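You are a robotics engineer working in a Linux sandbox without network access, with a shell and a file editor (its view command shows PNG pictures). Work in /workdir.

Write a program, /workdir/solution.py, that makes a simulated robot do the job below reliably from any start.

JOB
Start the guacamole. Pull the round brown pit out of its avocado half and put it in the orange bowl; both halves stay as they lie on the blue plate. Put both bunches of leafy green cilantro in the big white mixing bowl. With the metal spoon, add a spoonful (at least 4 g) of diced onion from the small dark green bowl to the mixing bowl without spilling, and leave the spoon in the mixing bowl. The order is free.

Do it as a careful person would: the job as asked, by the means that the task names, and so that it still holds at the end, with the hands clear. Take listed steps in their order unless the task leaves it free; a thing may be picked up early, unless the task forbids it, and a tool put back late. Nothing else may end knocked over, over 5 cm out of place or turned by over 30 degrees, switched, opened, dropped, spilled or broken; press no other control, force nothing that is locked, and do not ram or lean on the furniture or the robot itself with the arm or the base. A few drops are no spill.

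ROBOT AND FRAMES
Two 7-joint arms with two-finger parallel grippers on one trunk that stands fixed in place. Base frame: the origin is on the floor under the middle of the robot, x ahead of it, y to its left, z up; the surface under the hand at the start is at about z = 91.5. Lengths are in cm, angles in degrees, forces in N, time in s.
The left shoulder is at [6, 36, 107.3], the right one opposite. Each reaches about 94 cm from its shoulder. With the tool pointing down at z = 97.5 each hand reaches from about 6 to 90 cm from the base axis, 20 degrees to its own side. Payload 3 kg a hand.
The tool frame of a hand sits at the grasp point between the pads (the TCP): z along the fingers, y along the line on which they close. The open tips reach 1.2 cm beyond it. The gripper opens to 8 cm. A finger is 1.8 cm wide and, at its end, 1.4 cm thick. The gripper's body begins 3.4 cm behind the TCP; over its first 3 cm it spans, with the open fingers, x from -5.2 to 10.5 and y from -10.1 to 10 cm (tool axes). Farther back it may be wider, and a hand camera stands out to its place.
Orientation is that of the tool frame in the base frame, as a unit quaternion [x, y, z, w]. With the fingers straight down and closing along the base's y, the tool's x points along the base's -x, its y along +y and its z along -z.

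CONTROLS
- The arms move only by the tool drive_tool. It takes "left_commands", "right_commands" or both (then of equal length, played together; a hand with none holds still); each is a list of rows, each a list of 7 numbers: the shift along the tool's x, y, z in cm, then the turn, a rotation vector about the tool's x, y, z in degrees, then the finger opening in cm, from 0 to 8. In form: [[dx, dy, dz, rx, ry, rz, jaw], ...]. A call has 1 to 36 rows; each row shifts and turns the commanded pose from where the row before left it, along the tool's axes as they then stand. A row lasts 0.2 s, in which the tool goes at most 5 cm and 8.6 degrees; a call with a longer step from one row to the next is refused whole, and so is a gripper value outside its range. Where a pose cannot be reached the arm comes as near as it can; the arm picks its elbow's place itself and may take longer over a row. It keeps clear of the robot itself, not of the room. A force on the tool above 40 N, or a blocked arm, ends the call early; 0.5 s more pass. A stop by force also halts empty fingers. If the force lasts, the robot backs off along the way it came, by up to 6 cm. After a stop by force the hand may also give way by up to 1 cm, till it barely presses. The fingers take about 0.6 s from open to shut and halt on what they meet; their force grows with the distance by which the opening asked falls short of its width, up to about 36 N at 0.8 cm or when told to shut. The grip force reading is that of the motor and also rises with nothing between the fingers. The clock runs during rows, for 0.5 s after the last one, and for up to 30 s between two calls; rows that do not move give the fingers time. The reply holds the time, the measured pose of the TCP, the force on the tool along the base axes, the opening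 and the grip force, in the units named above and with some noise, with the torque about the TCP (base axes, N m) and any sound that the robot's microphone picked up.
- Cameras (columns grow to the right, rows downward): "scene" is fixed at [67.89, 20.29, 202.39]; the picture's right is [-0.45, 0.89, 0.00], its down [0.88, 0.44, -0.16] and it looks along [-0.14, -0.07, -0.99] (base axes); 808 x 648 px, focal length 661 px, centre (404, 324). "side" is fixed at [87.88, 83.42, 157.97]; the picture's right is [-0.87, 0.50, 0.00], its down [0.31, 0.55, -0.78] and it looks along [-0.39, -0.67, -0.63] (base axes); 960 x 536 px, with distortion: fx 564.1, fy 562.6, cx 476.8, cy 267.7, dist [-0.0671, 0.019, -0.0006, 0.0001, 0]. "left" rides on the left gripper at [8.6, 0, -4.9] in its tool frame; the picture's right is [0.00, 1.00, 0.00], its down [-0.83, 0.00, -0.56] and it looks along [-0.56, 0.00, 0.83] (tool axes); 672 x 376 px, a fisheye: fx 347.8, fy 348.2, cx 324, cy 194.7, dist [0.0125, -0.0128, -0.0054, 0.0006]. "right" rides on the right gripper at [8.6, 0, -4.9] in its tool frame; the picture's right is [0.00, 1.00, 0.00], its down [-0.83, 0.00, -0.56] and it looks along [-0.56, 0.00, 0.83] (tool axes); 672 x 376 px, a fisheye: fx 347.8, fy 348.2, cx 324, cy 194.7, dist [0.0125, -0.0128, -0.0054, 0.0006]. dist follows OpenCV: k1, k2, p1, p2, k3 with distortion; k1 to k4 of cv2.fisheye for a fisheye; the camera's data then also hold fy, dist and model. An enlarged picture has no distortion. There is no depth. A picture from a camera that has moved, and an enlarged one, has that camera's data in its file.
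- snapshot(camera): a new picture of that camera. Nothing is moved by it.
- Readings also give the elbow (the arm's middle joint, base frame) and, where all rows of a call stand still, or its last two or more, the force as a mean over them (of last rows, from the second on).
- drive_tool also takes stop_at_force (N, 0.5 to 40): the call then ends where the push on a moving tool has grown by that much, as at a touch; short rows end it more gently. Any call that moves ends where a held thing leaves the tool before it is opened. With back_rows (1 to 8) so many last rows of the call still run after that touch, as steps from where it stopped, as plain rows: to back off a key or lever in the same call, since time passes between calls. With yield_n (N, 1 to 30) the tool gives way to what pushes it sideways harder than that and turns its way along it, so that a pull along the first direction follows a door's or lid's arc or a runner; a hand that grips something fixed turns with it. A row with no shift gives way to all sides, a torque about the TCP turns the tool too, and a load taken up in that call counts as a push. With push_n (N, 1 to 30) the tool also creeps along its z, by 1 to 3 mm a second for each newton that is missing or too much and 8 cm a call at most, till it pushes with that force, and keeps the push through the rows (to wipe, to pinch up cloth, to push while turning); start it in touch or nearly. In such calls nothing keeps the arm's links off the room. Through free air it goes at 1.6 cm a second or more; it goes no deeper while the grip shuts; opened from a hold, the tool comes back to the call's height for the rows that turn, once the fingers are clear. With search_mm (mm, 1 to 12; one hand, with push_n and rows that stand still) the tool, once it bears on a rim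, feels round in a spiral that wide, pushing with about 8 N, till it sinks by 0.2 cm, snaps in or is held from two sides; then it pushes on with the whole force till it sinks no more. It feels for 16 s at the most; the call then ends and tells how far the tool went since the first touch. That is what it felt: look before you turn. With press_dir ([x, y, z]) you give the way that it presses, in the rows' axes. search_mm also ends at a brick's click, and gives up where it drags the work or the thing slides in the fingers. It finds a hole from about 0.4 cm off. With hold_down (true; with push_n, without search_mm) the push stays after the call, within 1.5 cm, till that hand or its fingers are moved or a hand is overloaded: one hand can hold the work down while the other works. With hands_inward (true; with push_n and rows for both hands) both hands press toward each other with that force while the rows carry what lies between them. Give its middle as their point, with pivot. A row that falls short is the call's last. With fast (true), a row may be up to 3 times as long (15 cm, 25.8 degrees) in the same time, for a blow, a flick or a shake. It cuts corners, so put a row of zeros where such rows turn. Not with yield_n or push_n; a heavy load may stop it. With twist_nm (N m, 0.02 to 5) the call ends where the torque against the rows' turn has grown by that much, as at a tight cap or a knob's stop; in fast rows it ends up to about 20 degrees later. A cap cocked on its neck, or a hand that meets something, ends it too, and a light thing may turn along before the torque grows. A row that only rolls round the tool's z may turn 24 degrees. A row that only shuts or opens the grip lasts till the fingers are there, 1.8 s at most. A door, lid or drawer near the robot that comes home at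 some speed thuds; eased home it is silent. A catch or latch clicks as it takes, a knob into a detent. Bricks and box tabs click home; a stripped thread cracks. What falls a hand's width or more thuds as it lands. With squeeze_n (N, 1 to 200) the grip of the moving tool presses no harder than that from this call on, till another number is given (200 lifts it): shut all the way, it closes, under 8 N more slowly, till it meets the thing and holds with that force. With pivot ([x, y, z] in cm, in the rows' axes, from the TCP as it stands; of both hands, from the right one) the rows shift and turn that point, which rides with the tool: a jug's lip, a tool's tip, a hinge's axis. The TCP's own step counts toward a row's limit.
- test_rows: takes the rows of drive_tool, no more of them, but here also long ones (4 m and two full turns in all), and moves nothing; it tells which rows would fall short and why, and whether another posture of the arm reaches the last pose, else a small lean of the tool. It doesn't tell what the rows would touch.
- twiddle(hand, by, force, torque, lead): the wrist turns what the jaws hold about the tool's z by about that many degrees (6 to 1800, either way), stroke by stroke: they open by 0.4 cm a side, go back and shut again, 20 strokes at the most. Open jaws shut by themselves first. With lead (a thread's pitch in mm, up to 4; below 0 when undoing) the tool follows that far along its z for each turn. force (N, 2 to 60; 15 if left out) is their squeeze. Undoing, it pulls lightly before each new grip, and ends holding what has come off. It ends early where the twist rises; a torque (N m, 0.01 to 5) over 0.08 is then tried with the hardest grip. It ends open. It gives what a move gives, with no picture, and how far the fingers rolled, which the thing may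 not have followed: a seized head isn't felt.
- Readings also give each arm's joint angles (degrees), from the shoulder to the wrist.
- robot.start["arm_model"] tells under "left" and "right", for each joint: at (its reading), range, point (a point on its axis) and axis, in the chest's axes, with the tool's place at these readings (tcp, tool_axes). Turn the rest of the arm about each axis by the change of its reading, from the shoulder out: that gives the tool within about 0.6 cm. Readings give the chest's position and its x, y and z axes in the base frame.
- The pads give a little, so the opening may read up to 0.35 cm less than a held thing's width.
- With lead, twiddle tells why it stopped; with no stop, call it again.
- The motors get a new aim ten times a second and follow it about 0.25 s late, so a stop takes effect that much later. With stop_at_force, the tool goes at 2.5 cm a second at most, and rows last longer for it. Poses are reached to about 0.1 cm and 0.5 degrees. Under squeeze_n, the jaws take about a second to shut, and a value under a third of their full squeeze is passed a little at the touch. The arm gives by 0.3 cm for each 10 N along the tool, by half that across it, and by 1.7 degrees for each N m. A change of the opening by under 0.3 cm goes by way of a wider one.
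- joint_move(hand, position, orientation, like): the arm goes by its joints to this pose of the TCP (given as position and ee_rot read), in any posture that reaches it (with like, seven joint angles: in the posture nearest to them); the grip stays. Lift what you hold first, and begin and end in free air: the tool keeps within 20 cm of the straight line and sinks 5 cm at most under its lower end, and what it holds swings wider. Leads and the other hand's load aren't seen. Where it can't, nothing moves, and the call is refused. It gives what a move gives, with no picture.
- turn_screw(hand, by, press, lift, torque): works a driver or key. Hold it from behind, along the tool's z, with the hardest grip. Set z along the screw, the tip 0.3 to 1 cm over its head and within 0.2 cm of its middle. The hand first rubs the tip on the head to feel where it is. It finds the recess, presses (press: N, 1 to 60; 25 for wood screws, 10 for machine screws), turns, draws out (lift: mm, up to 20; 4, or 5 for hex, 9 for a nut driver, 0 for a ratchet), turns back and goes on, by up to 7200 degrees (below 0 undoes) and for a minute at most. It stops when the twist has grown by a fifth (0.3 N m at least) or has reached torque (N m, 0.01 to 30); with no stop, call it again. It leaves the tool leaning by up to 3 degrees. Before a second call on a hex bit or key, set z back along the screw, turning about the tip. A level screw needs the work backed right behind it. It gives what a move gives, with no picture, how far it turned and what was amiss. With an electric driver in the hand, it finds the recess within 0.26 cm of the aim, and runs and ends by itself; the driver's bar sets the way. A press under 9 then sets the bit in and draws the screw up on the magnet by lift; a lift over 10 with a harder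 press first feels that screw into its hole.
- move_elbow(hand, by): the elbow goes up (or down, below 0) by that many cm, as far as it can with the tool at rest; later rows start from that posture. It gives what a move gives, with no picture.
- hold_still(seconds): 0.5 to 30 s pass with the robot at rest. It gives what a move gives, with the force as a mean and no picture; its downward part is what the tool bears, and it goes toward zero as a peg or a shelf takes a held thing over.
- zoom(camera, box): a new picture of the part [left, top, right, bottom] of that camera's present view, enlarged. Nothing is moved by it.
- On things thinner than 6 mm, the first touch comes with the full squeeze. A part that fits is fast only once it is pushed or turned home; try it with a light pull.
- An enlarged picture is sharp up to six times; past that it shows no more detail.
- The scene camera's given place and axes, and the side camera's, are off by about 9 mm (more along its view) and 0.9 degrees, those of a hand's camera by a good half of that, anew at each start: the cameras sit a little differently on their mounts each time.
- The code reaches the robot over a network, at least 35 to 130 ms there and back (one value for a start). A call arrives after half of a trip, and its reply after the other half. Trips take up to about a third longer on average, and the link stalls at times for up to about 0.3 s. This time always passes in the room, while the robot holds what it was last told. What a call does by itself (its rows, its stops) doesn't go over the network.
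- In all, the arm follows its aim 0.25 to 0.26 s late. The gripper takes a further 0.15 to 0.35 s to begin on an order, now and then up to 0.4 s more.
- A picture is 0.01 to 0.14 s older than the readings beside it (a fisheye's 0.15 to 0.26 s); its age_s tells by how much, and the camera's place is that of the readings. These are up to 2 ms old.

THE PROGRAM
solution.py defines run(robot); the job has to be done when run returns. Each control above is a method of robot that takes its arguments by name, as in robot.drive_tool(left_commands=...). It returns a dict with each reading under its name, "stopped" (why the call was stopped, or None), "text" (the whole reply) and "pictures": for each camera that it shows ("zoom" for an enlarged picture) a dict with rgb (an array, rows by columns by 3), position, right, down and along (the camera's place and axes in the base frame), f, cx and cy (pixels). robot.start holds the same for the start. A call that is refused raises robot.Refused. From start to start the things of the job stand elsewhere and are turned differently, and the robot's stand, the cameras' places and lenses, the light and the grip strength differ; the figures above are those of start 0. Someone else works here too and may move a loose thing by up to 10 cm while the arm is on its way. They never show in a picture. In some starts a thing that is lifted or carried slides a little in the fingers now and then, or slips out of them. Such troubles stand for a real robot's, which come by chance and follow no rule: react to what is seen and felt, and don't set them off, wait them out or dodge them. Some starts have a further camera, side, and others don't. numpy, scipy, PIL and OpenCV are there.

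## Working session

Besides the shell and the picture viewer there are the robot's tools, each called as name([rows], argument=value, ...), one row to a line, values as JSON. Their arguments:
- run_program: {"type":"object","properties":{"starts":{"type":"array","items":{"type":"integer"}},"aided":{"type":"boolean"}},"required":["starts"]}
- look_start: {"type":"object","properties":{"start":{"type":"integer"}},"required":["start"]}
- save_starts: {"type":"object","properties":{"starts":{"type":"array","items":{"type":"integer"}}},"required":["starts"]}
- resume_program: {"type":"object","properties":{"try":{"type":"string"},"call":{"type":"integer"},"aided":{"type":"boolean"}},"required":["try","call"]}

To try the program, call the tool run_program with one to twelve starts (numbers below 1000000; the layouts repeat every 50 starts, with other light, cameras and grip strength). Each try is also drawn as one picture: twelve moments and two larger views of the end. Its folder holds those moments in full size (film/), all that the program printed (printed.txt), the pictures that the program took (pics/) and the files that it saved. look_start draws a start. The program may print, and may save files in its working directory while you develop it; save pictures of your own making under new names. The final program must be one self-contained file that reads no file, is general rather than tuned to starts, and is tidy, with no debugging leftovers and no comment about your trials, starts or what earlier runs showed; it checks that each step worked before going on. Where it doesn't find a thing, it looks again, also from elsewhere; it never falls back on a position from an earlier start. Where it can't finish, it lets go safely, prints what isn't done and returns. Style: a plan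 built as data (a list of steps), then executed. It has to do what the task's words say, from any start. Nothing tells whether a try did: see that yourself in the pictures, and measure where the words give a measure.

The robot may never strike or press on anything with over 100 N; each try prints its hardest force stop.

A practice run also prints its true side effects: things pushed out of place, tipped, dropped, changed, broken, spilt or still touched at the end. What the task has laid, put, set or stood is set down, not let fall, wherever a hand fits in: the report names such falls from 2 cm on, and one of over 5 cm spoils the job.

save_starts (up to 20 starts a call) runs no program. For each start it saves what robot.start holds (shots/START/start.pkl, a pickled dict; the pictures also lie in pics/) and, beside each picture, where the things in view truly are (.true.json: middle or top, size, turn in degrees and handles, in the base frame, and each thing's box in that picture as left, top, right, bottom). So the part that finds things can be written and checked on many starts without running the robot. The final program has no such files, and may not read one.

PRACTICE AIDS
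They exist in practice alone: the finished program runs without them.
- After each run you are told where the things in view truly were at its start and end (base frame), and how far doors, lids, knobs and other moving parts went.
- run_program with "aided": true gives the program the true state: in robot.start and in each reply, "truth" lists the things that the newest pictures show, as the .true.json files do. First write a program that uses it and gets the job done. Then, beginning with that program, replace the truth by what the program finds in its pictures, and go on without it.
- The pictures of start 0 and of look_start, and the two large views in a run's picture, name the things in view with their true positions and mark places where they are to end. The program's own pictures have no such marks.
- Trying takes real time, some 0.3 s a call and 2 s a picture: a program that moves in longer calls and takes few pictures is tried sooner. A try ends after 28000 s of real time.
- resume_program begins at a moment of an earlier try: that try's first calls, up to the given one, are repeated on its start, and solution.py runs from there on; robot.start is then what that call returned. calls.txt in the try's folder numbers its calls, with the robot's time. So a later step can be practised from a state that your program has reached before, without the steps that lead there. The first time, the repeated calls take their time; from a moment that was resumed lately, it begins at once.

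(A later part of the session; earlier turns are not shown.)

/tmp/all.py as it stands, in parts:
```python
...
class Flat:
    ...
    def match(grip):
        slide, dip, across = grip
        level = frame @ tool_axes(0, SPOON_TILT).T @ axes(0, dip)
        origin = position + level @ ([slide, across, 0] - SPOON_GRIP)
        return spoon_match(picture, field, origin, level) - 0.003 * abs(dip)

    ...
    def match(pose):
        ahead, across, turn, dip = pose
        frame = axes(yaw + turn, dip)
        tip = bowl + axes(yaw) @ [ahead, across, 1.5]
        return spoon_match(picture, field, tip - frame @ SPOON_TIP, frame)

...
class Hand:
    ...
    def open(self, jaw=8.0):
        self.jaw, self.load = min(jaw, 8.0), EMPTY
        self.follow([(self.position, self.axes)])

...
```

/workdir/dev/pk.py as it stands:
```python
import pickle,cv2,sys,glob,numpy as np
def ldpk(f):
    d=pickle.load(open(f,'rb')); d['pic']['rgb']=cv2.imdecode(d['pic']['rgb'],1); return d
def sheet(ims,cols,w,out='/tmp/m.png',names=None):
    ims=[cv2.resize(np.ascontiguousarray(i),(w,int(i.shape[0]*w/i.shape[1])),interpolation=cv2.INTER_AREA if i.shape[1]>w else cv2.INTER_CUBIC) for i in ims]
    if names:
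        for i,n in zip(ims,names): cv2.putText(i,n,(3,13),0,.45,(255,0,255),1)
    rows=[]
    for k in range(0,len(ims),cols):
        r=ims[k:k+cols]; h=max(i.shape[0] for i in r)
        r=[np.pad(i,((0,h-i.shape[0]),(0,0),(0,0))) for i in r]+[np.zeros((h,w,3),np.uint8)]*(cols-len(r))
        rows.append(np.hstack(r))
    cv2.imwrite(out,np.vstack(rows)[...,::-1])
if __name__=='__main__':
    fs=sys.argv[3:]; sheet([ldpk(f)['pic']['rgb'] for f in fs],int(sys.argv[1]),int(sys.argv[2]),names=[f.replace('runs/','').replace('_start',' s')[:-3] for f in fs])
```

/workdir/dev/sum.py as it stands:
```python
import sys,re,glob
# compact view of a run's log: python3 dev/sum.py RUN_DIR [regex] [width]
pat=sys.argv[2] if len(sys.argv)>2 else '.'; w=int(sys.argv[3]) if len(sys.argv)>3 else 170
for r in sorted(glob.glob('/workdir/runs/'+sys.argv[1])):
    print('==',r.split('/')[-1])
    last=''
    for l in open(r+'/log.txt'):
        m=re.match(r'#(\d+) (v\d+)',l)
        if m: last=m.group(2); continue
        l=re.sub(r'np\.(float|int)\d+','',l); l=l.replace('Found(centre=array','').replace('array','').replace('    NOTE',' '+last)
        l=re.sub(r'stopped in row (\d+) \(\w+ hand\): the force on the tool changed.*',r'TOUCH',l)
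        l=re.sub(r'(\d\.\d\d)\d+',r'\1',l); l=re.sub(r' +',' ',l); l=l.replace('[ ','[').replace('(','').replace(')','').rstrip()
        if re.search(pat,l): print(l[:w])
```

View /tmp/m.png

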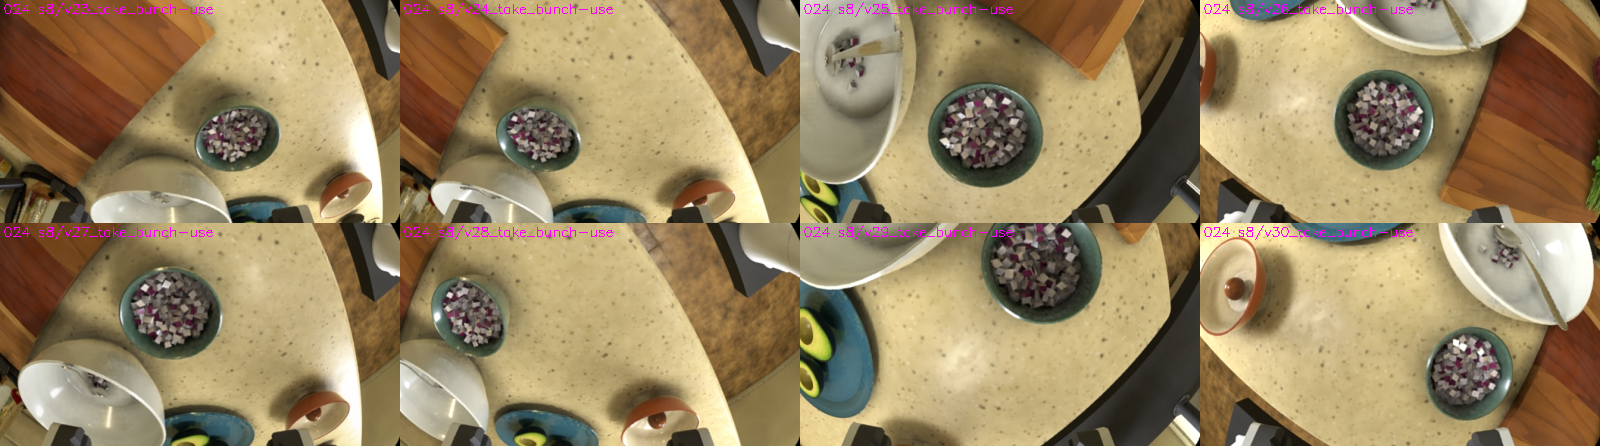

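```bash
cd /workdir; python3 - <<'EOF'
import re,glob
for r in sorted(glob.glob('runs/02[34]_start*')):
    out=[];prev=''
    L=[l for l in open(r+'/log.txt') if re.match(r'#\d+ \d',l)]
    for i,l in enumerate(L):
        w=lambda l: re.search(r' w (\S+)',l).group(1); z=lambda l: re.search(r'\[([^\]]*)\]',l).group(1).split()[2]
        if 'grip<take_bunch' in l and 'grip<' not in L[i+1]:
            s=f'z{z(l)} w{w(l)} >{w(L[i+1])}'+('!' if 'left the tool' in L[i+1] else '')
            for m in L[i+2:i+9]:
                if 'lower<put_bunch' in m: s+=f' >{w(m)} @{z(m)}'; break
            out.append(s)
    print(r[5:],' | '.join(out))
EOF
```

```text
023_start1 z97.56 w4.99 >4.99 >4.9 @101.57 | z97.54 w5.95 >5.95 >5.14 @102.43
023_start13 z98.13 w4.88 >4.88 >4.79 @102.7 | z97.58 w6.14 >5.68! | z97.7 w5.95 >5.95 >5.89 @102.5
023_start4 z97.54 w4.9 >4.9 >4.86 @101.25 | z97.48 w5.96 >5.92 >5.64 @102.25
023_start6 z97.57 w4.95 >4.95 >4.94 @101.6 | z97.57 w5.85 >5.85 >5.75 @102.44
024_start11 z97.64 w4.9 >4.91 >4.81 @101.55 | z97.53 w4.97 >4.95 >4.83 @102.29
024_start12 z97.46 w4.94 >4.94 >4.9 @101.43 | z97.41 w5.01 >4.96 >4.94 @103.18
024_start14 z97.6 w4.96 >4.98 >4.53 @101.81 | z97.62 w5.81 >5.81 >5.64 @101.34
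024_start15 z97.52 w5.01 >4.92 >4.91 @101. | z97.58 w5.83 >5.83 >5.73 @102.18
024_start16 z97.57 w4.97 >4.57!
024_start17 z97.53 w4.89 >4.89 >4.83 @101.46 | z97.56 w5.84 >5.84 >5.75 @102.82
024_start18 z97.6 w4.89 >4.89 >4.88 @101.2 | z97.49 w4.87 >4.86 >4.8 @104.39
024_start19 z97.46 w4.89 >4.89 >4.88 @102.97 | z97.45 w5.96 >5.96 | z97.58 w5.79 >5.79 >5.73 @102.44
024_start21 z97.45 w4.89 >4.89 >4.84 @100.97 | z97.52 w4.85 >4.88 >4.81 @104.66
024_start5 z97.63 w4.98 >4.97 >4.97 @102.39 | z97.59 w5.96 >5.96 >5.96 @102.43
024_start8 
024_start9 z97.49 w4.86 >4.86 >4.83 @101.09 | z97.39 w4.97 >4.97 >4.7 @105.79
```

```bash
cd /workdir; python3 dev/sum.py '024_*' 'grip \[|onion area' 60 | tr '\n' ' ' | sed 's/==/\n/g; s/ v[0-9]* //g; s/\[\[[^]]*\],//g'; echo; python3 dev/pk.py 3 520 $(for s in 14 15 21; do ls runs/024_start$s/v*onion_and* | head -1; done) $(for s in 5 8 9; do ls runs/024_start$s/v*onion_and* | head -1; done)
```

```text
 024_start11 grip [-0.05 -1.11]  0.65] onion area 14.17 [] grip [-0.03 -0.73]  0.71] 
 024_start12 grip [-0.18 -0.75]  0.71] onion area 9.29 [] grip [-0.09 -0.84]  0.72] onion area 13.83 [] grip [-0.02 -0.21]  0.74] 
 024_start14 grip [-0.16 -6.77]  0.37] 
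 024_start15 grip [-0.34 -6.53]  0.45] 
 024_start16 grip [-0.51 -1.45]  0.70] onion area 7.89 [] grip [-0.44 -1.06]  0.74] onion area 12.44 [] grip [-0.5 -1.69]  0.73] 
 024_start17 grip [0.09 -1.06]  0.70] onion area 15.15 [] grip [0.16 -0.63]  0.70] 
 024_start18 grip [-0.18 -0. ]  0.49] onion area 9.72 [] grip [-0.24 -1.5 ]  0.63] onion area 12.90 [] grip [-0.17 -2.23]  0.71] 
 024_start19 grip [0.05 1.37]  0.70] onion area 11.00 [] grip [-0.42 -0.16]  0.73] 
 024_start21 grip [0.4 8.41]  0.54] onion area 0.0 [] grip [-0.19 -7.05]  0.48] 
 024_start5 grip [0.19 2.01]  0.51] onion area 14.41 [] grip [0.15 -0. ]  0.55] 
 024_start8 grip [-0.32 -4.87]  0.52] onion area 12.03 [] grip [-0.17 -0.03]  0.67] 
 024_start9 grip [-0.06 -1.48]  0.62] onion area 12.63 [] grip [-0.09 -1.55]  0.67] ls: cannot access 'runs/024_start14/v*onion_and*': No such file or directory
ls: cannot access 'runs/024_start15/v*onion_and*': No such file or directory
ls: cannot access 'runs/024_start21/v*onion_and*': No such file or directory
```

View /tmp/m.png

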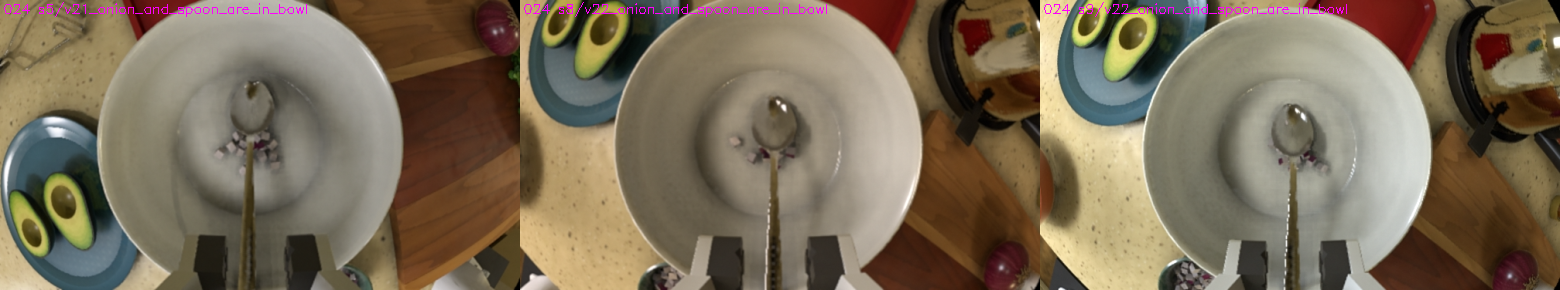

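```bash
cd /workdir && wc -l src/*.py && cat build.sh && cat src/a_base.py src/c_hand.py
```

```text
  138 src/a_base.py
   54 src/b0_util.py
   56 src/b1_calib.py
  198 src/b2_find.py
   75 src/b3_herb.py
  237 src/c_hand.py
  477 src/d_job.py
 1235 total
#!/bin/bash
cd /workdir
cat src/a_base.py src/b0_util.py src/b1_calib.py src/b2_find.py src/b3_herb.py src/c_hand.py src/d_job.py > /tmp/all.py
if [ "$1" = final ]; then grep -v DEBUG /tmp/all.py | sed 's/column, row, v in/column, row, _ in/' > solution.py; else cat /tmp/all.py dev/tail.py > solution.py; fi
python3 -c "import ast;ast.parse(open('solution.py').read())" && wc -l solution.py
from collections import namedtuple
from contextlib import suppress
from functools import partial
from itertools import product

import cv2
import numpy as np
from scipy import ndimage, optimize
from scipy.interpolate import PchipInterpolator
from scipy.spatial.transform import Rotation

# Lengths are in cm, angles in degrees, forces in N.
COUNTER = 91.5
AHEAD = np.array([60.0, 0.0, COUNTER])
CAMERA_AT = np.array([8.6, 0.0, -4.9])
CAMERA_TILT = 34.0
WRIST = 20.7
ARM_REACH = 70.3

PIT_SEATED = COUNTER + 3.8
PIT_LOOSE = COUNTER + 2.0
SPOON_GRIP = np.array([-3.0, 0.0, 1.6])
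SPOON_TIP = np.array([9.4, 0.0, 1.3])
SPOON_TILT = 35.0
ENOUGH_ONION = 10.0
SQUEEZE, ASIDE = 5, 3.0
LEAF_COVER = {1: 35.0, 2: 98.0}


class Failed(Exception):
    """A step did not work; the text says what was seen or felt."""


# ---------------------------------------------------------------- geometry

def up(z):
    return np.array([0.0, 0.0, z])


def at_height(point, z):
    return np.array([point[0], point[1], z])


def heading(angle):
    return np.array([np.cos(np.radians(angle)), np.sin(np.radians(angle)), 0.0])


def bearing(vector):
    return np.degrees(np.arctan2(vector[1], vector[0]))


def wrap(angle):
    return (angle + 180) % 360 - 180


def apart(a, b):
    return np.hypot(a[0] - b[0], a[1] - b[1])


def axes(yaw, dip=0.0, roll=0.0):
    """Axes whose x points along yaw and dips below the level."""
    return Rotation.from_euler("ZYX", [yaw, dip, roll], degrees=True).as_matrix()


def tool_axes(yaw, tilt):
    """Fingers down, the camera's side toward yaw, the tips leaning that way by tilt."""
    return axes(yaw, -tilt, 180)


def ramp(rows):
    """Fractions of a move of so many full rows, with a soft start and end."""
    rows = max(1, int(np.ceil(rows)))
    speed = np.convolve(np.ones(rows), np.ones(min(rows, 4)))
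    return np.cumsum(speed) / speed.sum()


def smooth_path(points, rows):
    """Rows along a curve through points given as (ahead, height, dip)."""
    points = np.array(points, float)
    lengths = np.linalg.norm(np.diff(points, axis=0) * [1, 1, 0.1], axis=1)
    knots = np.r_[0, np.cumsum(lengths)]
    return PchipInterpolator(knots, points)(ramp(rows) * knots[-1])


# ---------------------------------------------------------------- pictures

class Picture:
    """A picture with its camera's lens and place."""

    def __init__(self, data):
        self.rgb = data["rgb"]
        self.position = np.array(data["position"], float)
        self.axes = np.array([data["right"], data["down"], data["along"]], float).T
        self.focal = np.array([data["f"], data.get("fy", data["f"])])
        self.centre = np.array([data["cx"], data["cy"]])
        self.fisheye = np.array(data["dist"], float) if data.get("model") == "fisheye" else None

    def project(self, points):
        x, y, z = np.moveaxis((np.asarray(points) - self.position) @ self.axes, -1, 0)
        if self.fisheye is None:
            scale = 1 / np.maximum(z, 1e-3)
        else:
            radius = np.hypot(x, y) + 1e-9
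            angle = np.minimum(np.arctan2(radius, z), 1.3)
            scale = angle * np.polyval([*self.fisheye[::-1], 1], angle ** 2) / radius
        return np.stack([x * scale, y * scale], -1) * self.focal + self.centre

    def sees(self, points):
        pixels = self.project(points)
        return np.all((pixels > 1) & (pixels < np.array(self.rgb.shape[1::-1]) - 2), axis=-1)


class Flat:
    """A picture redrawn to scale on a square of a plane; columns run along the plane's x."""

    def __init__(self, picture, centre, reach, scale, plane=np.eye(3)):
        self.centre, self.scale, self.plane = np.array(centre, float), scale, plane
        self.half = int(reach * scale)
        rows, columns = np.indices((2 * self.half + 1,) * 2)
        self.points = self.point(columns, rows)
        self.radius = np.hypot(rows - self.half, columns - self.half) / scale
        pixels = picture.project(self.points).astype(np.float32)
        self.valid = picture.sees(self.points)
        self.rgb = cv2.remap(picture.rgb, pixels, None, cv2.INTER_CUBIC,
                             borderMode=cv2.BORDER_REPLICATE)

    def point(self, column, row):
        offset = (np.stack([column, row], -1) - self.half) / self.scale
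        return self.centre + offset @ self.plane[:, :2].T

    def blur(self, image, cm):
        return cv2.GaussianBlur(image.astype(np.float32), (0, 0), cm * self.scale)

    def hsv(self, cm=0.08):
        """Hue in degrees, saturation and value up to 1."""
        return cv2.split(cv2.cvtColor(self.blur(self.rgb, cm) / 255, cv2.COLOR_RGB2HSV))


# ---------------------------------------------------------------- hands

# What a hand carries decides how high it travels and how many cm a row; a long thing may hang down.
Load = namedtuple("Load", "name lane pace length", defaults=[0.0])
EMPTY = Load(None, COUNTER + 18, 4.0)
PIT = Load("pit", COUNTER + 13, 2.5)
LEVEL_SPOON = Load("spoon by the neck", COUNTER + 9.5, 2.5)
BARE_SPOON = Load("spoon", COUNTER + 14, 2.5, 12.5)
FULL_SPOON = Load("spoon", COUNTER + 11, 1.2, 12.5)
BUNCH = Load("cilantro", COUNTER + 18, 2.5)


class Hand:
    """One arm with its gripper and camera. Poses are (position, yaw, tilt), see tool_axes."""

    def __init__(self, robot, side):
        self.robot, self.side = robot, side
        self.sign = 1 if side == "left" else -1
        self.shoulder = (np.array(robot.start["chest position"], float)
                         + robot.start["arm_model"][side]["point"][0])
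        self.reply = robot.start
        self.position, self.axes = self.measured()
        self.jaw = 8.0
        self.load, self.source = EMPTY, None
        self.mount, self.picture = None, None

    def reading(self, name):
        return self.reply[f"{self.side}_{name}"]

    def measured(self):
        return (np.array(self.reading("position"), float),
                Rotation.from_quat(self.reading("ee_rot")).as_matrix())

    @property
    def width(self):
        return self.reading("gripper_width")

    @property
    def tilt(self):
        return np.degrees(np.arcsin(self.axes[2, 0]))

    @property
    def yaw(self):
        """The present yaw, counted through whole turns of the wrist."""
        rough = self.outward(self.position) + self.sign * (self.reading("joint angles")[6] + 180)
        return rough + wrap(bearing(self.axes[:, 1]) + 90 - rough)

    @property
    def lane(self):
        """The height at which the hand and its load pass over everything on the counter."""
        return self.load.lane + self.load.length * np.sin(np.radians(max(SPOON_TILT - self.tilt, 0)))

    def outward(self, point):
        return bearing(point - self.shoulder)

    def wound(self, point, yaw, tilt):
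        """The nearest yaw within the wrist's range at that point, counted through whole turns."""
        low, high = -22 + 0.45 * max(tilt, 0), 292 + 0.9 * max(tilt, 0)
        split = (low + high) / 2 - 180
        turn = (self.sign * (yaw - self.outward(point)) - split) % 360 + split
        return self.outward(point) + self.sign * np.clip(turn, low, high)

    def can_turn_to(self, point, yaw):
        """Whether the wrist can take that yaw at the point, at any tilt."""
        return (self.sign * (yaw - self.outward(point)) + 3) % 360 < 290

    def reaches(self, position, yaw, tilt):
        way = position - self.shoulder
        along = way @ tool_axes(yaw, tilt)[:, 2]
        return np.hypot(along - WRIST, np.sqrt(way @ way - along ** 2) - 8.8) < ARM_REACH

    def within_reach(self, position, yaw, tilt):
        """The position, drawn toward the shoulder as far as that pose needs."""
        nearer = [position - heading(self.outward(position)) * cm for cm in np.arange(0, 30, 0.5)]
        return next((p for p in nearer if self.reaches(p, yaw, tilt)), position)

    def least_tilt(self, position, yaw):
        return next((tilt for tilt in range(50) if self.reaches(position, yaw, tilt)), 50)

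    def short_steps(self, path):
        """The path, with every step cut to what a row can do."""
        steps, (position, frame) = [], (self.position, self.axes)
        for goal, goal_frame in path:
            turn = Rotation.from_matrix(frame.T @ goal_frame).as_rotvec()
            parts = 1 + int(max(np.linalg.norm(goal - position) / 4.9,
                                np.degrees(np.linalg.norm(turn)) / 8.5))
            steps += [(position + (goal - position) * f, frame @ Rotation.from_rotvec(turn * f).as_matrix())
                      for f in np.arange(1, parts + 1) / parts]
            position, frame = goal, goal_frame
        return steps

    def rows(self, path):
        rows, position, frame = [], self.position, self.axes
        for goal, goal_frame in path:
            turn = Rotation.from_matrix(frame.T @ goal_frame).as_rotvec(degrees=True)
            rows.append([float(v) for v in (*(frame.T @ (goal - position)), *turn, self.jaw)])
            position, frame = goal, goal_frame
        return rows

    def follow(self, path, **options):
        """Drives through (position, axes) poses. Returns True if a touch asked for ended it."""
        path = self.short_steps(path)
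        for first in range(0, len(path), 36):
            part = path[first:first + 36]
            self.reply = self.robot.drive_tool(**{f"{self.side}_commands": self.rows(part)},
                                               **options)
            self.position, self.axes = part[-1]
            stopped = self.reply["stopped"]
            short = any("out of reach" in key for key in self.reply)
            if stopped or short:
                self.position, self.axes = self.measured()
            if stopped and "as much as was asked" in stopped:
                return True
            if stopped:
                raise Failed(f"the {self.side} hand {stopped}")
            if short and np.linalg.norm(self.position - part[-1][0]) > 1:
                raise Failed(f"the {self.side} hand can't reach {np.round(part[-1][0])}")
        return False

    def line(self, goal, yaw, tilt, pace):
        start, first_yaw, first_tilt = self.position, self.yaw, self.tilt
        turn = np.hypot(yaw - first_yaw, tilt - first_tilt)
        rows = max(np.linalg.norm(goal - start) / pace, turn / min(7.5, 3 * pace))
        return [(start + (goal - start) * f,
                 tool_axes(first_yaw + (yaw - first_yaw) * f, first_tilt + (tilt - first_tilt) * f))
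                for f in ramp(rows)]

    def move(self, goal, yaw=None, tilt=None, pace=None, **options):
        """A straight move. Returns True if a touch asked for ended it."""
        tilt = self.tilt if tilt is None else tilt
        yaw = self.yaw if yaw is None else self.wound(goal, yaw, tilt)
        return self.follow(self.line(goal, yaw, tilt, pace or self.load.pace), **options)

    def rise(self, z):
        if z > self.position[2] + 0.5:
            self.move(self.within_reach(at_height(self.position, z), self.yaw, self.tilt))

    def raise_elbow(self):
        """Swings the elbow back up where the moves have let it drift aside."""
        line = self.position - WRIST * self.axes[:, 2] - self.shoulder
        out, top = [way - line * (way @ line) / (line @ line)
                    for way in (self.reading("elbow") - self.shoulder, up(1))]
        highest = np.linalg.norm(out) * np.linalg.norm(top)
        if out[2] < 0.8 * highest - 1:
            with suppress(self.robot.Refused):
                self.reply = self.robot.move_elbow(hand=self.side, by=float(0.97 * highest - out[2]))

    def travel(self, goal, yaw, tilt):
        """A move that passes over everything on the counter."""
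        yaw, above = self.wound(goal, yaw, tilt), goal
        if apart(goal, self.position) > 3 or abs(yaw - self.yaw) > 15:
            self.rise(self.lane)
            self.raise_elbow()
            above = self.within_reach(at_height(goal, max(goal[2], self.load.lane)), yaw, tilt)
        path = self.line(above, yaw, tilt, self.load.pace)
        path += [(above + (goal - above) * f, path[-1][1])
                 for f in ramp(np.linalg.norm(goal - above) / self.load.pace)]
        self.follow(path + path[-1:])

    def settle(self):
        """Takes out what is left between the commanded and the measured pose."""
        goal = self.position, self.axes
        self.position, self.axes = self.measured()
        self.follow([goal, goal])

    def lower(self, z, force, pace=0.4):
        """Goes straight down to z or until it touches. Returns True at a touch."""
        return self.move(at_height(self.position, z), pace=pace, stop_at_force=force)

    def open(self, jaw=8.0):
        self.jaw, self.load = min(jaw, 8.0), EMPTY
        self.follow([(self.position, self.axes)])

    def grip(self, load, narrowest, widest, force=200):
        """Shuts the fingers and checks by their width that they hold the load."""
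        was, self.jaw = self.jaw, 0.0
        for _ in range(4):
            before = self.width
            with suppress(Failed):
                self.follow([(self.position, self.axes)], squeeze_n=force)
                if abs(self.width - before) < 0.1:
                    break
        if not narrowest < self.width < widest:
            width = self.width
            self.open(was)
            raise Failed(f"the fingers shut to {width:.1f} cm on the {load.name}")
        self.load, self.source = load, (self.position, self.yaw, self.tilt, self.width)

    def holds(self):
        return self.load is not EMPTY and self.width > 0.5 * self.source[3]

    def check_hold(self):
        if not self.holds():
            raise Failed(f"the {self.load.name} is no longer in the fingers")

    def put_back(self):
        """Sets what it holds down where it was taken."""
        position, yaw, tilt, width = self.source
        self.travel(position + up(6), yaw, tilt)
        self.lower(position[2], 3)
        self.open(width + 1.5)

    def park(self):
        spot = self.shoulder + [29, 12 * self.sign, 19]
        if np.linalg.norm(spot - self.position) > 1:
            self.travel(spot, 180, 0)

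    def view_pose(self, target, yaw, tilt, distance):
        """The pose from which the camera looks at the target from that distance."""
        sight = tool_axes(yaw, tilt - CAMERA_TILT)[:, 2]
        position = target - sight * distance - tool_axes(yaw, tilt) @ CAMERA_AT
        return self.within_reach(position, yaw, tilt), yaw, tilt

    def aim(self, *view):
        self.travel(*self.view_pose(*view))

    def corrected(self, data):
        picture = Picture(data)
        if self.mount is not None:
            frame = self.measured()[1]
            picture.position += frame @ self.mount[:3]
            picture.axes = Rotation.from_rotvec(frame @ self.mount[3:]).as_matrix() @ picture.axes
        return picture

    def look(self):
        self.picture = self.corrected(self.robot.snapshot(camera=self.side)["pictures"][self.side])
        return self.picture

    def look_closely(self, point, reach):
        """An enlarged picture of what lies within reach cm of the point."""
        wide = self.picture
        half = min(180, wide.focal[0] * reach / np.linalg.norm(point - wide.position))
        middle = np.clip(wide.project(point), half, np.array(wide.rgb.shape[1::-1]) - half)
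        box = [int(v) for v in (*(middle - half), *(middle + half))]
        return self.corrected(self.robot.zoom(camera=self.side, box=box)["pictures"]["zoom"])
```

```bash
cd /workdir && cat src/d_job.py
```

```text
# ---------------------------------------------------------------- the job

# Paths of the spoon's tip as (cm ahead of the bowl's middle, cm over the counter, dip).
OVER_BOWL = (2.0, 14.0, 0)
PAST_BOWL = (7.5, 14.0, 0)
DIVE = [OVER_BOWL, (-1.0, 10.0, 40), (-2.0, 5.5, 60)]
SCOOP = [DIVE[-1], (-1.4, 2.4, 58), (-0.1, 1.55, 47), (1.4, 1.7, 35), (2.4, 2.6, 23),
         (2.5, 4.0, 12), (2.3, 5.9, -3)]
SHAKE = [(-3, 8), (-3, 15), (-3, 8), (-3, 0), (-3, -8), (-3, -15), (-3, -8), (-3, 0),
         (4, 0), (11, 0), (4, 0), (-3, 0)]
CARRY = (2.4, 12.3, -3)
POUR = [CARRY, (2.0, 8.0, 18), (1.2, 5.0, 31), (0.3, 3.2, 42), (-0.7, 3.0, 55), (-1.5, 3.5, 64)]
WITHDRAW = [POUR[-1], (0.0, 10.0, 40), OVER_BOWL]
LAY = [OVER_BOWL, (3.5, 7.0, 22), (4.6, 3.0, 30), (5.0, 1.3, 32)]


class Job:
    """What is known about the counter, and the actions and checks of the plan."""

    def __init__(self, robot):
        self.robot = robot
        self.hands = [Hand(robot, "left"), Hand(robot, "right")]
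        self.hand = self.hands[0]
        self.places, self.known = {}, set()
        self.course = None
        self.slide, self.sag = 0.0, 0.0
        self.onion = 0.0
        self.finders = {
            "mixing bowl": (find_mixing_bowl, None, 80),
            "onion bowl": (find_onion_bowl, "mixing bowl", 40),
            "orange bowl": (find_orange_bowl, "mixing bowl", 60),
            "plate": (find_plate, "mixing bowl", 40),
            "pit": (find_pit, "plate", 30),
            "spoon": (find_spoon, "onion bowl", 32),
            "cilantro": (lambda *view: find_cilantro(*view, self.at("mixing bowl")),
                         "mixing bowl", 62),
        }

    # ------------------------------------------------------------ looking

    def at(self, name):
        return self.places[name].centre

    def nearest(self, name):
        return min(self.hands, key=lambda hand: apart(hand.shoulder, self.at(name)))

    def scene(self):
        return Picture(self.robot.snapshot(camera="scene")["pictures"]["scene"])

    def wide_views(self):
        """Pictures of the whole counter: from the fixed camera, then from the hands."""
        for hand in self.hands:
            hand.park()
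        yield self.scene()
        for hand in self.hands:
            for turn, out in product((-30, 10, 50), (48, 30)):
                way = hand.sign * turn
                hand.travel(hand.shoulder + out * heading(way) + up(20), way + 180, 10)
                yield hand.look()
            hand.park()
            yield self.scene()

    def survey(self, *needed, wanted=()):
        """Finds roughly those of the things whose place isn't known, each beside another."""
        views = self.wide_views()
        while not self.known.issuperset(needed):
            picture = next(views, None)
            if picture is None:
                raise Failed(f"no camera shows the {' or the '.join(set(needed) - self.known)}")
            for name, (_, beside, reach) in self.finders.items():
                if name in {*needed, *wanted} - self.known and beside in (None, *self.places):
                    self.spot(name, picture, self.at(beside) if beside else AHEAD, reach)

    def spot(self, name, picture, near, reach):
        found = self.finders[name][0](picture, near, reach)
        DEBUG_NOTE(self, name, found)
        if found:
            self.places[name] = found
            self.known.add(name)
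        return found

    def sight(self, name):
        """Finds a thing again, from farther off if need be. True if the hand's camera showed it."""
        hand = self.hand
        for lift in (0, 8, 8):
            hand.rise(hand.position[2] + lift)
            if self.spot(name, hand.look(), self.at(name), 13):
                return True
        if not self.spot(name, self.scene(), self.at(name), 25):
            self.known.discard(name)
            raise Failed(f"the {name} isn't where it was")
        return False

    def approach(self, name, pose_for, slack):
        """Goes to the pose that suits a thing until a look from there shows it as expected."""
        self.survey(name)
        for _ in range(5):
            expected = self.places[name]
            self.hand.travel(*pose_for(expected))
            if self.sight(name):
                seen = self.places[name]
                if apart(seen.centre, expected.centre) < slack and abs(wrap(seen.yaw - expected.yaw)) < 12:
                    return seen
        raise Failed(f"the {name} can't be pinned down")

    def look_down_on(self, name, distance):
        """Finds a thing exactly from straight above, and leaves the camera there."""
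        hand = self.hand
        self.approach(name, lambda thing: hand.view_pose(
            thing.centre, hand.outward(thing.centre) + 10 * hand.sign, CAMERA_TILT, distance), 4)
        return hand.picture

    def use(self, hand):
        """Gives the counter to this hand and, the first time, measures how its camera sits."""
        for other in self.hands:
            if other is not hand:
                other.park()
        self.hand = hand
        for shift in (0, 10):
            if hand.mount is None:
                spot = self.at("onion bowl") + shift * heading(
                    bearing(self.at("orange bowl") - self.at("onion bowl")))
                across, views = heading(hand.outward(spot) + 90), []
                for turn, tilt, aside, distance in ((180, 0, -6, 30), (180, 0, 6, 30),
                                                    (100, 17, 0, 25), (20, 34, 0, 28)):
                    hand.aim(spot + aside * across, hand.outward(spot) + hand.sign * turn,
                             tilt, distance)
                    hand.settle()
                    views.append((hand.look(), hand.measured()[1]))
                hand.mount = camera_mount(views, spot)
                DEBUG_NOTE(self, "mount", hand.mount)
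        if hand.mount is None:
            hand.mount = np.zeros(6)
        return hand

    def find_things(self):
        self.survey("mixing bowl", "onion bowl", "orange bowl", wanted=self.finders)

    def things_are_found(self):
        return all(name in self.places for name in ("mixing bowl", "onion bowl", "orange bowl"))

    # ------------------------------------------------------------ the pit

    def take_pit(self):
        self.survey("plate", "pit")
        hand = self.use(self.nearest("mixing bowl"))
        bowl = self.at("mixing bowl")
        hand.jaw = 4.2 if self.at("pit")[2] == PIT_SEATED else 5.5
        pit = self.approach("pit", lambda pit: (pit.centre + up(9), bearing(pit.centre - bowl) + 8, 0),
                            0.8).centre
        seated = pit[2] == PIT_SEATED
        hand.move(pit + up(3.6))
        hand.settle()
        hand.lower(pit[2] + 0.3 * seated, 3, 0.3)
        if hand.position[2] > pit[2] + 1.5 or pit_in_line(hand.look(), pit) is None:
            raise Failed("the pit isn't between the fingers")
        if seated:
            hand.move(hand.position - up(0.15))
        hand.grip(PIT, 2.6, 3.9)
        self.known.discard("pit")
        before = flesh_round(hand.look(), pit)
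        hand.move(hand.position + up(2), pace=0.5)
        hand.check_hold()
        after = flesh_round(hand.look(), pit + up(2))
        DEBUG_NOTE(self, "flesh", (np.sum(before & after), np.sum(before | after)))
        if seated and np.sum(before & after) > 0.7 * np.sum(before | after):
            hand.lower(hand.source[0][2], 3)
            hand.open(4.2)
            raise Failed("the avocado half came up with the pit")

    def put_pit(self):
        hand = self.hand
        yaw = hand.yaw
        bowl = self.approach("orange bowl", lambda bowl: (bowl.centre + up(13), yaw, 0), 3.5).centre
        hand.check_hold()
        hand.move(bowl + up(6.5), pace=2)
        hand.lower(COUNTER + 2, 3)
        if hand.position[2] > COUNTER + 5:
            raise Failed("the pit touched something above the bowl's floor")
        hand.open(4.5)
        hand.rise(COUNTER + 13)

    def pit_is_in_bowl(self):
        picture = self.look_down_on("orange bowl", 27)
        pit = find_pit(picture, self.at("orange bowl"), 6)
        return bool(pit) and apart(pit.centre, self.at("orange bowl")) < 4.5

    # ------------------------------------------------------------ the spoon

    def room_for_grip(self, spoon, slide):
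        """How far the leaning gripper's body would stay from the bowls round the spoon."""
        gaps = []
        for name, radius in (("onion bowl", 5.2), ("orange bowl", 8.5), ("mixing bowl", 14)):
            along, across, _ = (self.at(name) - spoon.centre) @ axes(spoon.yaw)
            outside = np.maximum(np.abs([along + slide + 6.9, across]) - [2.6, 10.2], 0)
            gaps.append(np.hypot(*outside) - radius)
        return min(gaps)

    def hover_over_spoon(self):
        self.hand.jaw = 3.0
        return self.approach("spoon", lambda spoon: (
            spoon.centre + axes(spoon.yaw) @ SPOON_GRIP + up(12), spoon.yaw, SPOON_TILT), 1.0)

    def lower_onto_spoon(self, point, yaw, tilt):
        hand = self.hand
        hand.travel(point + up(5.5), yaw, tilt)
        hand.settle()
        hand.lower(point[2], 4, 0.5)
        if hand.position[2] > point[2] + 0.5:
            raise Failed("the hand touched something on its way down to the spoon")

    def turn_spoon_round(self, spoon):
        """Turns the spoon end for end with upright fingers, whose body passes over the bowls."""
        hand = self.hand
        neck, height = 0.8 * heading(spoon.yaw), up(2.2)
        first, last = next(
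            (yaw, yaw + turn) for yaw, turn in product((spoon.yaw, spoon.yaw + 180), (180, -180))
            if abs(hand.wound(spoon.centre, yaw + turn, 0) - hand.wound(spoon.centre, yaw, 0) - turn) < 50)
        hand.travel(spoon.centre + neck + up(13), first, 0)
        self.lower_onto_spoon(spoon.centre + neck + height, first, 0)
        hand.grip(LEVEL_SPOON, 0.25, 1.5)
        hand.travel(spoon.centre - neck + height + up(3), last, 0)
        hand.check_hold()
        hand.lower(COUNTER + 1.8, 3, 0.3)
        hand.open(3.0)
        self.places["spoon"] = Found(spoon.centre, spoon.yaw + 180)

    def take_spoon(self):
        self.survey("spoon")
        hand = self.use(self.nearest("mixing bowl"))
        self.look_down_on("onion bowl", 28)
        spoon = self.hover_over_spoon()
        DEBUG_NOTE(self, "room", [self.room_for_grip(spoon, s) for s in (0, 1.5)] + [self.room_for_grip(Found(spoon.centre, spoon.yaw + 180), s) for s in (0, 1.5)])
        if self.room_for_grip(spoon, 1.5) < 0.3:
            self.turn_spoon_round(spoon)
            spoon = self.hover_over_spoon()
        slide = next((s for s in (0, 0.5, 1.0) if self.room_for_grip(spoon, s) > 0.4), 1.5)
        self.lower_onto_spoon(spoon.centre + axes(spoon.yaw) @ (SPOON_GRIP - [slide, 0, 0.05 * slide]),
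                              spoon.yaw, SPOON_TILT)
        hand.grip(BARE_SPOON, 0.55, 1.4)
        self.choose_course()
        self.known.discard("spoon")
        self.slide, self.sag = slide, 0.0

    def choose_course(self):
        """The way that the spoon and the bunches point in the mixing bowl."""
        bowl, onion = self.at("mixing bowl"), self.at("onion bowl")
        hand = self.nearest("mixing bowl")
        other = self.nearest("cilantro") if "cilantro" in self.places else hand

        def cost(yaw):
            fine = (abs(wrap(yaw - bearing(bowl - onion))) <= 75,
                    apart(onion - 22 * heading(yaw), hand.shoulder) > 40,
                    hand.can_turn_to(onion, yaw), hand.can_turn_to(bowl, yaw),
                    other.can_turn_to(bowl, yaw))
            return abs(wrap(yaw - other.outward(bowl))) + 1000 * fine.count(False)

        self.course = min(range(-180, 180, 2), key=cost)

    def spoon_pose(self, bowl, ahead, height, dip, roll=0):
        """The hand's position and axes that bring the spoon's tip there."""
        level = axes(self.course, dip, roll)
        tip = bowl + heading(self.course) * ahead + up(height)
        return (tip - level @ (SPOON_TIP - SPOON_GRIP + [self.slide, 0, 0]),
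                level @ tool_axes(0, SPOON_TILT + self.sag))

    def spoon_stand(self, bowl, ahead, height, dip):
        """The same as a position, yaw and tilt."""
        return self.spoon_pose(bowl, ahead, height, dip)[0], self.course, SPOON_TILT + self.sag - dip

    def sweep(self, bowl, path, rows, **options):
        """Leads the spoon's tip along a path. Returns True if a touch asked for ended it."""
        if np.linalg.norm(self.spoon_stand(bowl, *path[0])[0] - self.hand.position) > 0.3:
            self.hand.move(*self.spoon_stand(bowl, *path[0]))
        return self.hand.follow([self.spoon_pose(bowl, *point) for point in smooth_path(path, rows)],
                                **options)

    def hold_spoon_over(self, name, stand, aside=0.0):
        """Holds the spoon at a stand over a bowl, or beside it for a free view; gives the bowl's place."""
        def pose_for(bowl):
            poses = [self.spoon_stand(bowl.centre + side * heading(self.course + 90), *stand)
                     for side in (aside, -aside)]
            return min(poses, key=lambda pose: abs(apart(pose[0], self.hand.shoulder) - 50))

        bowl = self.approach(name, pose_for, 3.5).centre
        self.hand.check_hold()
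        return bowl

    def measure_grip(self):
        """Sees against the white of the mixing bowl how the spoon sits in the fingers."""
        bowl = self.hold_spoon_over("mixing bowl", OVER_BOWL)
        grip = spoon_grip(self.hand.picture, *self.hand.measured())
        DEBUG_NOTE(self, "grip", grip)
        if grip is None or not -2.5 < grip[0] < 3 or abs(grip[1]) > 25:
            self.hand.put_back()
            raise Failed("the spoon doesn't sit right in the fingers")
        if abs(grip[0] - self.slide) > 0.6 or abs(grip[1] - self.sag) > 5:
            self.slide, self.sag = grip
        return bowl

    def scoop(self):
        """Takes a spoonful and shakes off, over the bowl, what lies loose. False if it is hindered."""
        hand = self.hand
        bowl = self.hold_spoon_over("onion bowl", PAST_BOWL, 7.5)
        if self.sweep(bowl, DIVE, 10, stop_at_force=6) or self.sweep(bowl, SCOOP, 28, stop_at_force=6):
            hand.move(*self.spoon_stand(bowl, -1.0, 7.0, 58), pace=0.8)
            return False
        hand.follow([self.spoon_pose(bowl, *SCOOP[-1][:2], dip, roll) for dip, roll in SHAKE])
        hand.load = FULL_SPOON
        hand.move(*self.spoon_stand(bowl, *CARRY))
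        return True

    def pour(self):
        hand = self.hand
        bowl = self.hold_spoon_over("mixing bowl", CARRY)
        position, yaw, tilt = self.spoon_stand(bowl, *POUR[-1])
        spot = bowl + np.clip(hand.within_reach(position, yaw, tilt) - position, -3.2, 3.2)
        if self.sweep(spot, POUR, 22, stop_at_force=6):
            hand.move(*self.spoon_stand(spot, -1.0, 6.0, 60), pace=0.8)
        hand.load = BARE_SPOON
        self.sweep(spot, WITHDRAW, 10)

    def measure_onion(self):
        bowl = self.hold_spoon_over("mixing bowl", PAST_BOWL, 8)
        self.onion = onion_area(self.hand.look_closely(bowl + up(1), 7.5), bowl)
        DEBUG_NOTE(self, "onion area", self.onion)

    def add_onion(self):
        hand = self.hand
        for _ in range(5):
            if self.onion >= ENOUGH_ONION:
                return
            self.measure_grip()
            if hand.width < hand.source[3] - 0.09 or abs(self.sag) > 12:
                hand.put_back()
                raise Failed("the spoon is sliding out of the fingers")
            if self.scoop():
                self.pour()
                self.measure_onion()
        if self.onion < ENOUGH_ONION:
            raise Failed("too little onion has reached the mixing bowl")

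    def leave_spoon(self):
        hand = self.hand
        self.sweep(self.measure_grip(), LAY, 18, stop_at_force=3)
        if hand.position[2] > COUNTER + 11:
            raise Failed("the spoon touched something above the bowl's floor")
        hand.open(2.2)
        hand.move(hand.position + up(5), pace=1)

    def onion_and_spoon_are_in_bowl(self):
        if self.onion < ENOUGH_ONION:
            return False
        hand = self.hand
        bowl = self.approach("mixing bowl", lambda bowl: hand.view_pose(
            bowl.centre + up(3), self.course, 30, 24), 4).centre
        return spoon_leans_in(hand.picture, bowl, self.course)

    # ------------------------------------------------------------ the cilantro

    def take_bunch(self):
        self.survey("cilantro")
        hand = self.use(self.nearest("cilantro"))
        if self.course is None:
            self.choose_course()
        tilt = np.clip(hand.least_tilt(self.at("mixing bowl") + up(11), self.course) + 9, 25, 35)
        hand.jaw = 8.0
        bunch = self.approach("cilantro", lambda bunch: (at_height(bunch.centre, COUNTER + 20),
                                                         bunch.yaw, tilt), 1.5)
        above = hand.picture
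        on_board = usual(ring_colours(above, at_height(bunch.centre, COUNTER), 9, 12)).redness > 0.35
        floor = COUNTER + 2 * on_board
        hand.move(at_height(bunch.centre, floor + 10.5), bunch.yaw, tilt)
        hand.settle()
        if not still_there(above, hand.look(),
                           at_height(bunch.centre + 4 * heading(bunch.yaw), floor + 6.3)):
            raise Failed("the cilantro is no longer under the hand")
        DEBUG_NOTE(self, "still", DEBUG[-1])
        for force in (3, 6):
            if hand.position[2] > floor + 4.7:
                hand.lower(floor + 3.9, force)
        if hand.position[2] > floor + 4.9:
            raise Failed("the fingers don't get down beside the cilantro")
        hand.move(hand.position + up(0.15))
        hand.grip(BUNCH, 4.0, 7.2, force=SQUEEZE)
        self.known.discard("cilantro")
        hand.move(at_height(hand.position, BUNCH.lane), pace=1.5)
        hand.check_hold()

    def put_bunch(self, side):
        hand = self.hand
        offset = side * ASIDE * heading(self.course + 90) - 2.5 * heading(self.course)

        def pose_over(bowl):
            position = at_height(bowl.centre + offset, BUNCH.lane)
            return position, self.course, max(hand.least_tilt(position, self.course),
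                                              hand.source[2] - 20)

        hand.travel(*pose_over(self.approach("mixing bowl", pose_over, 2)))
        hand.check_hold()
        hand.lower(COUNTER + 8, 3, 0.5)
        hand.open(hand.width + 1.5)
        hand.move(hand.position - 6 * hand.axes[:, 2] + up(2), pace=1.2)

    def bunches_are_in_bowl(self, count):
        hand = self.hand
        bowl = self.approach("mixing bowl", lambda bowl: hand.view_pose(
            bowl.centre + up(8), hand.outward(bowl.centre) + 5 * hand.sign, 45, 25), 4).centre
        DEBUG_NOTE(self, "leaf area", leaf_area(hand.picture, bowl))
        return leaf_area(hand.picture, bowl) > LEAF_COVER[count]

    # ------------------------------------------------------------ after trouble

    def free_hand(self):
        """Opens fingers that have lost their load and lifts the hand clear."""
        hand = self.hand
        if not hand.holds():
            hand.open(max(hand.jaw, hand.width + 1.5))
        hand.rise(hand.lane)

    def let_go(self):
        if self.hand.holds():
            self.hand.put_back()
        self.free_hand()


# ---------------------------------------------------------------- the plan

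Step = namedtuple("Step", "goal take then check")
TRIES = 4


def make_plan(job):
    return [
        Step("finding the bowls", job.find_things, [], job.things_are_found),
        Step("the pit in the orange bowl", job.take_pit, [job.put_pit], job.pit_is_in_bowl),
        Step("a spoonful of onion and the spoon in the mixing bowl", job.take_spoon,
             [job.add_onion, job.leave_spoon], job.onion_and_spoon_are_in_bowl),
        Step("the first bunch of cilantro in the mixing bowl", job.take_bunch,
             [partial(job.put_bunch, 1)], partial(job.bunches_are_in_bowl, 1)),
        Step("the second bunch of cilantro in the mixing bowl", job.take_bunch,
             [partial(job.put_bunch, -1)], partial(job.bunches_are_in_bowl, 2)),
    ]


def carry_out(job, step):
    """Tries a step until its check passes. Returns whether it did."""
    troubles = (Failed, job.robot.Refused)
    for _ in range(TRIES):
        try:
            if not job.hand.holds():
                step.take()
            for action in step.then:
                action()
        except troubles as trouble:
            print(f"Trouble with {step.goal}: {trouble}.")
            with suppress(*troubles):
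                job.free_hand()
        with suppress(*troubles):
            if not job.hand.holds() and step.check():
                return True
    with suppress(*troubles):
        job.let_go()
    return False


def run(robot):
    job = Job(robot)
    plan = make_plan(job)
    undone = []
    for step in plan:
        if step is not plan[0] and not job.things_are_found() or not carry_out(job, step):
            undone.append(step.goal)
    for hand in job.hands:
        with suppress(Failed, robot.Refused):
            hand.park()
    print(f"Not done: {'; '.join(undone)}." if undone else "Every step is done and checked.")
```

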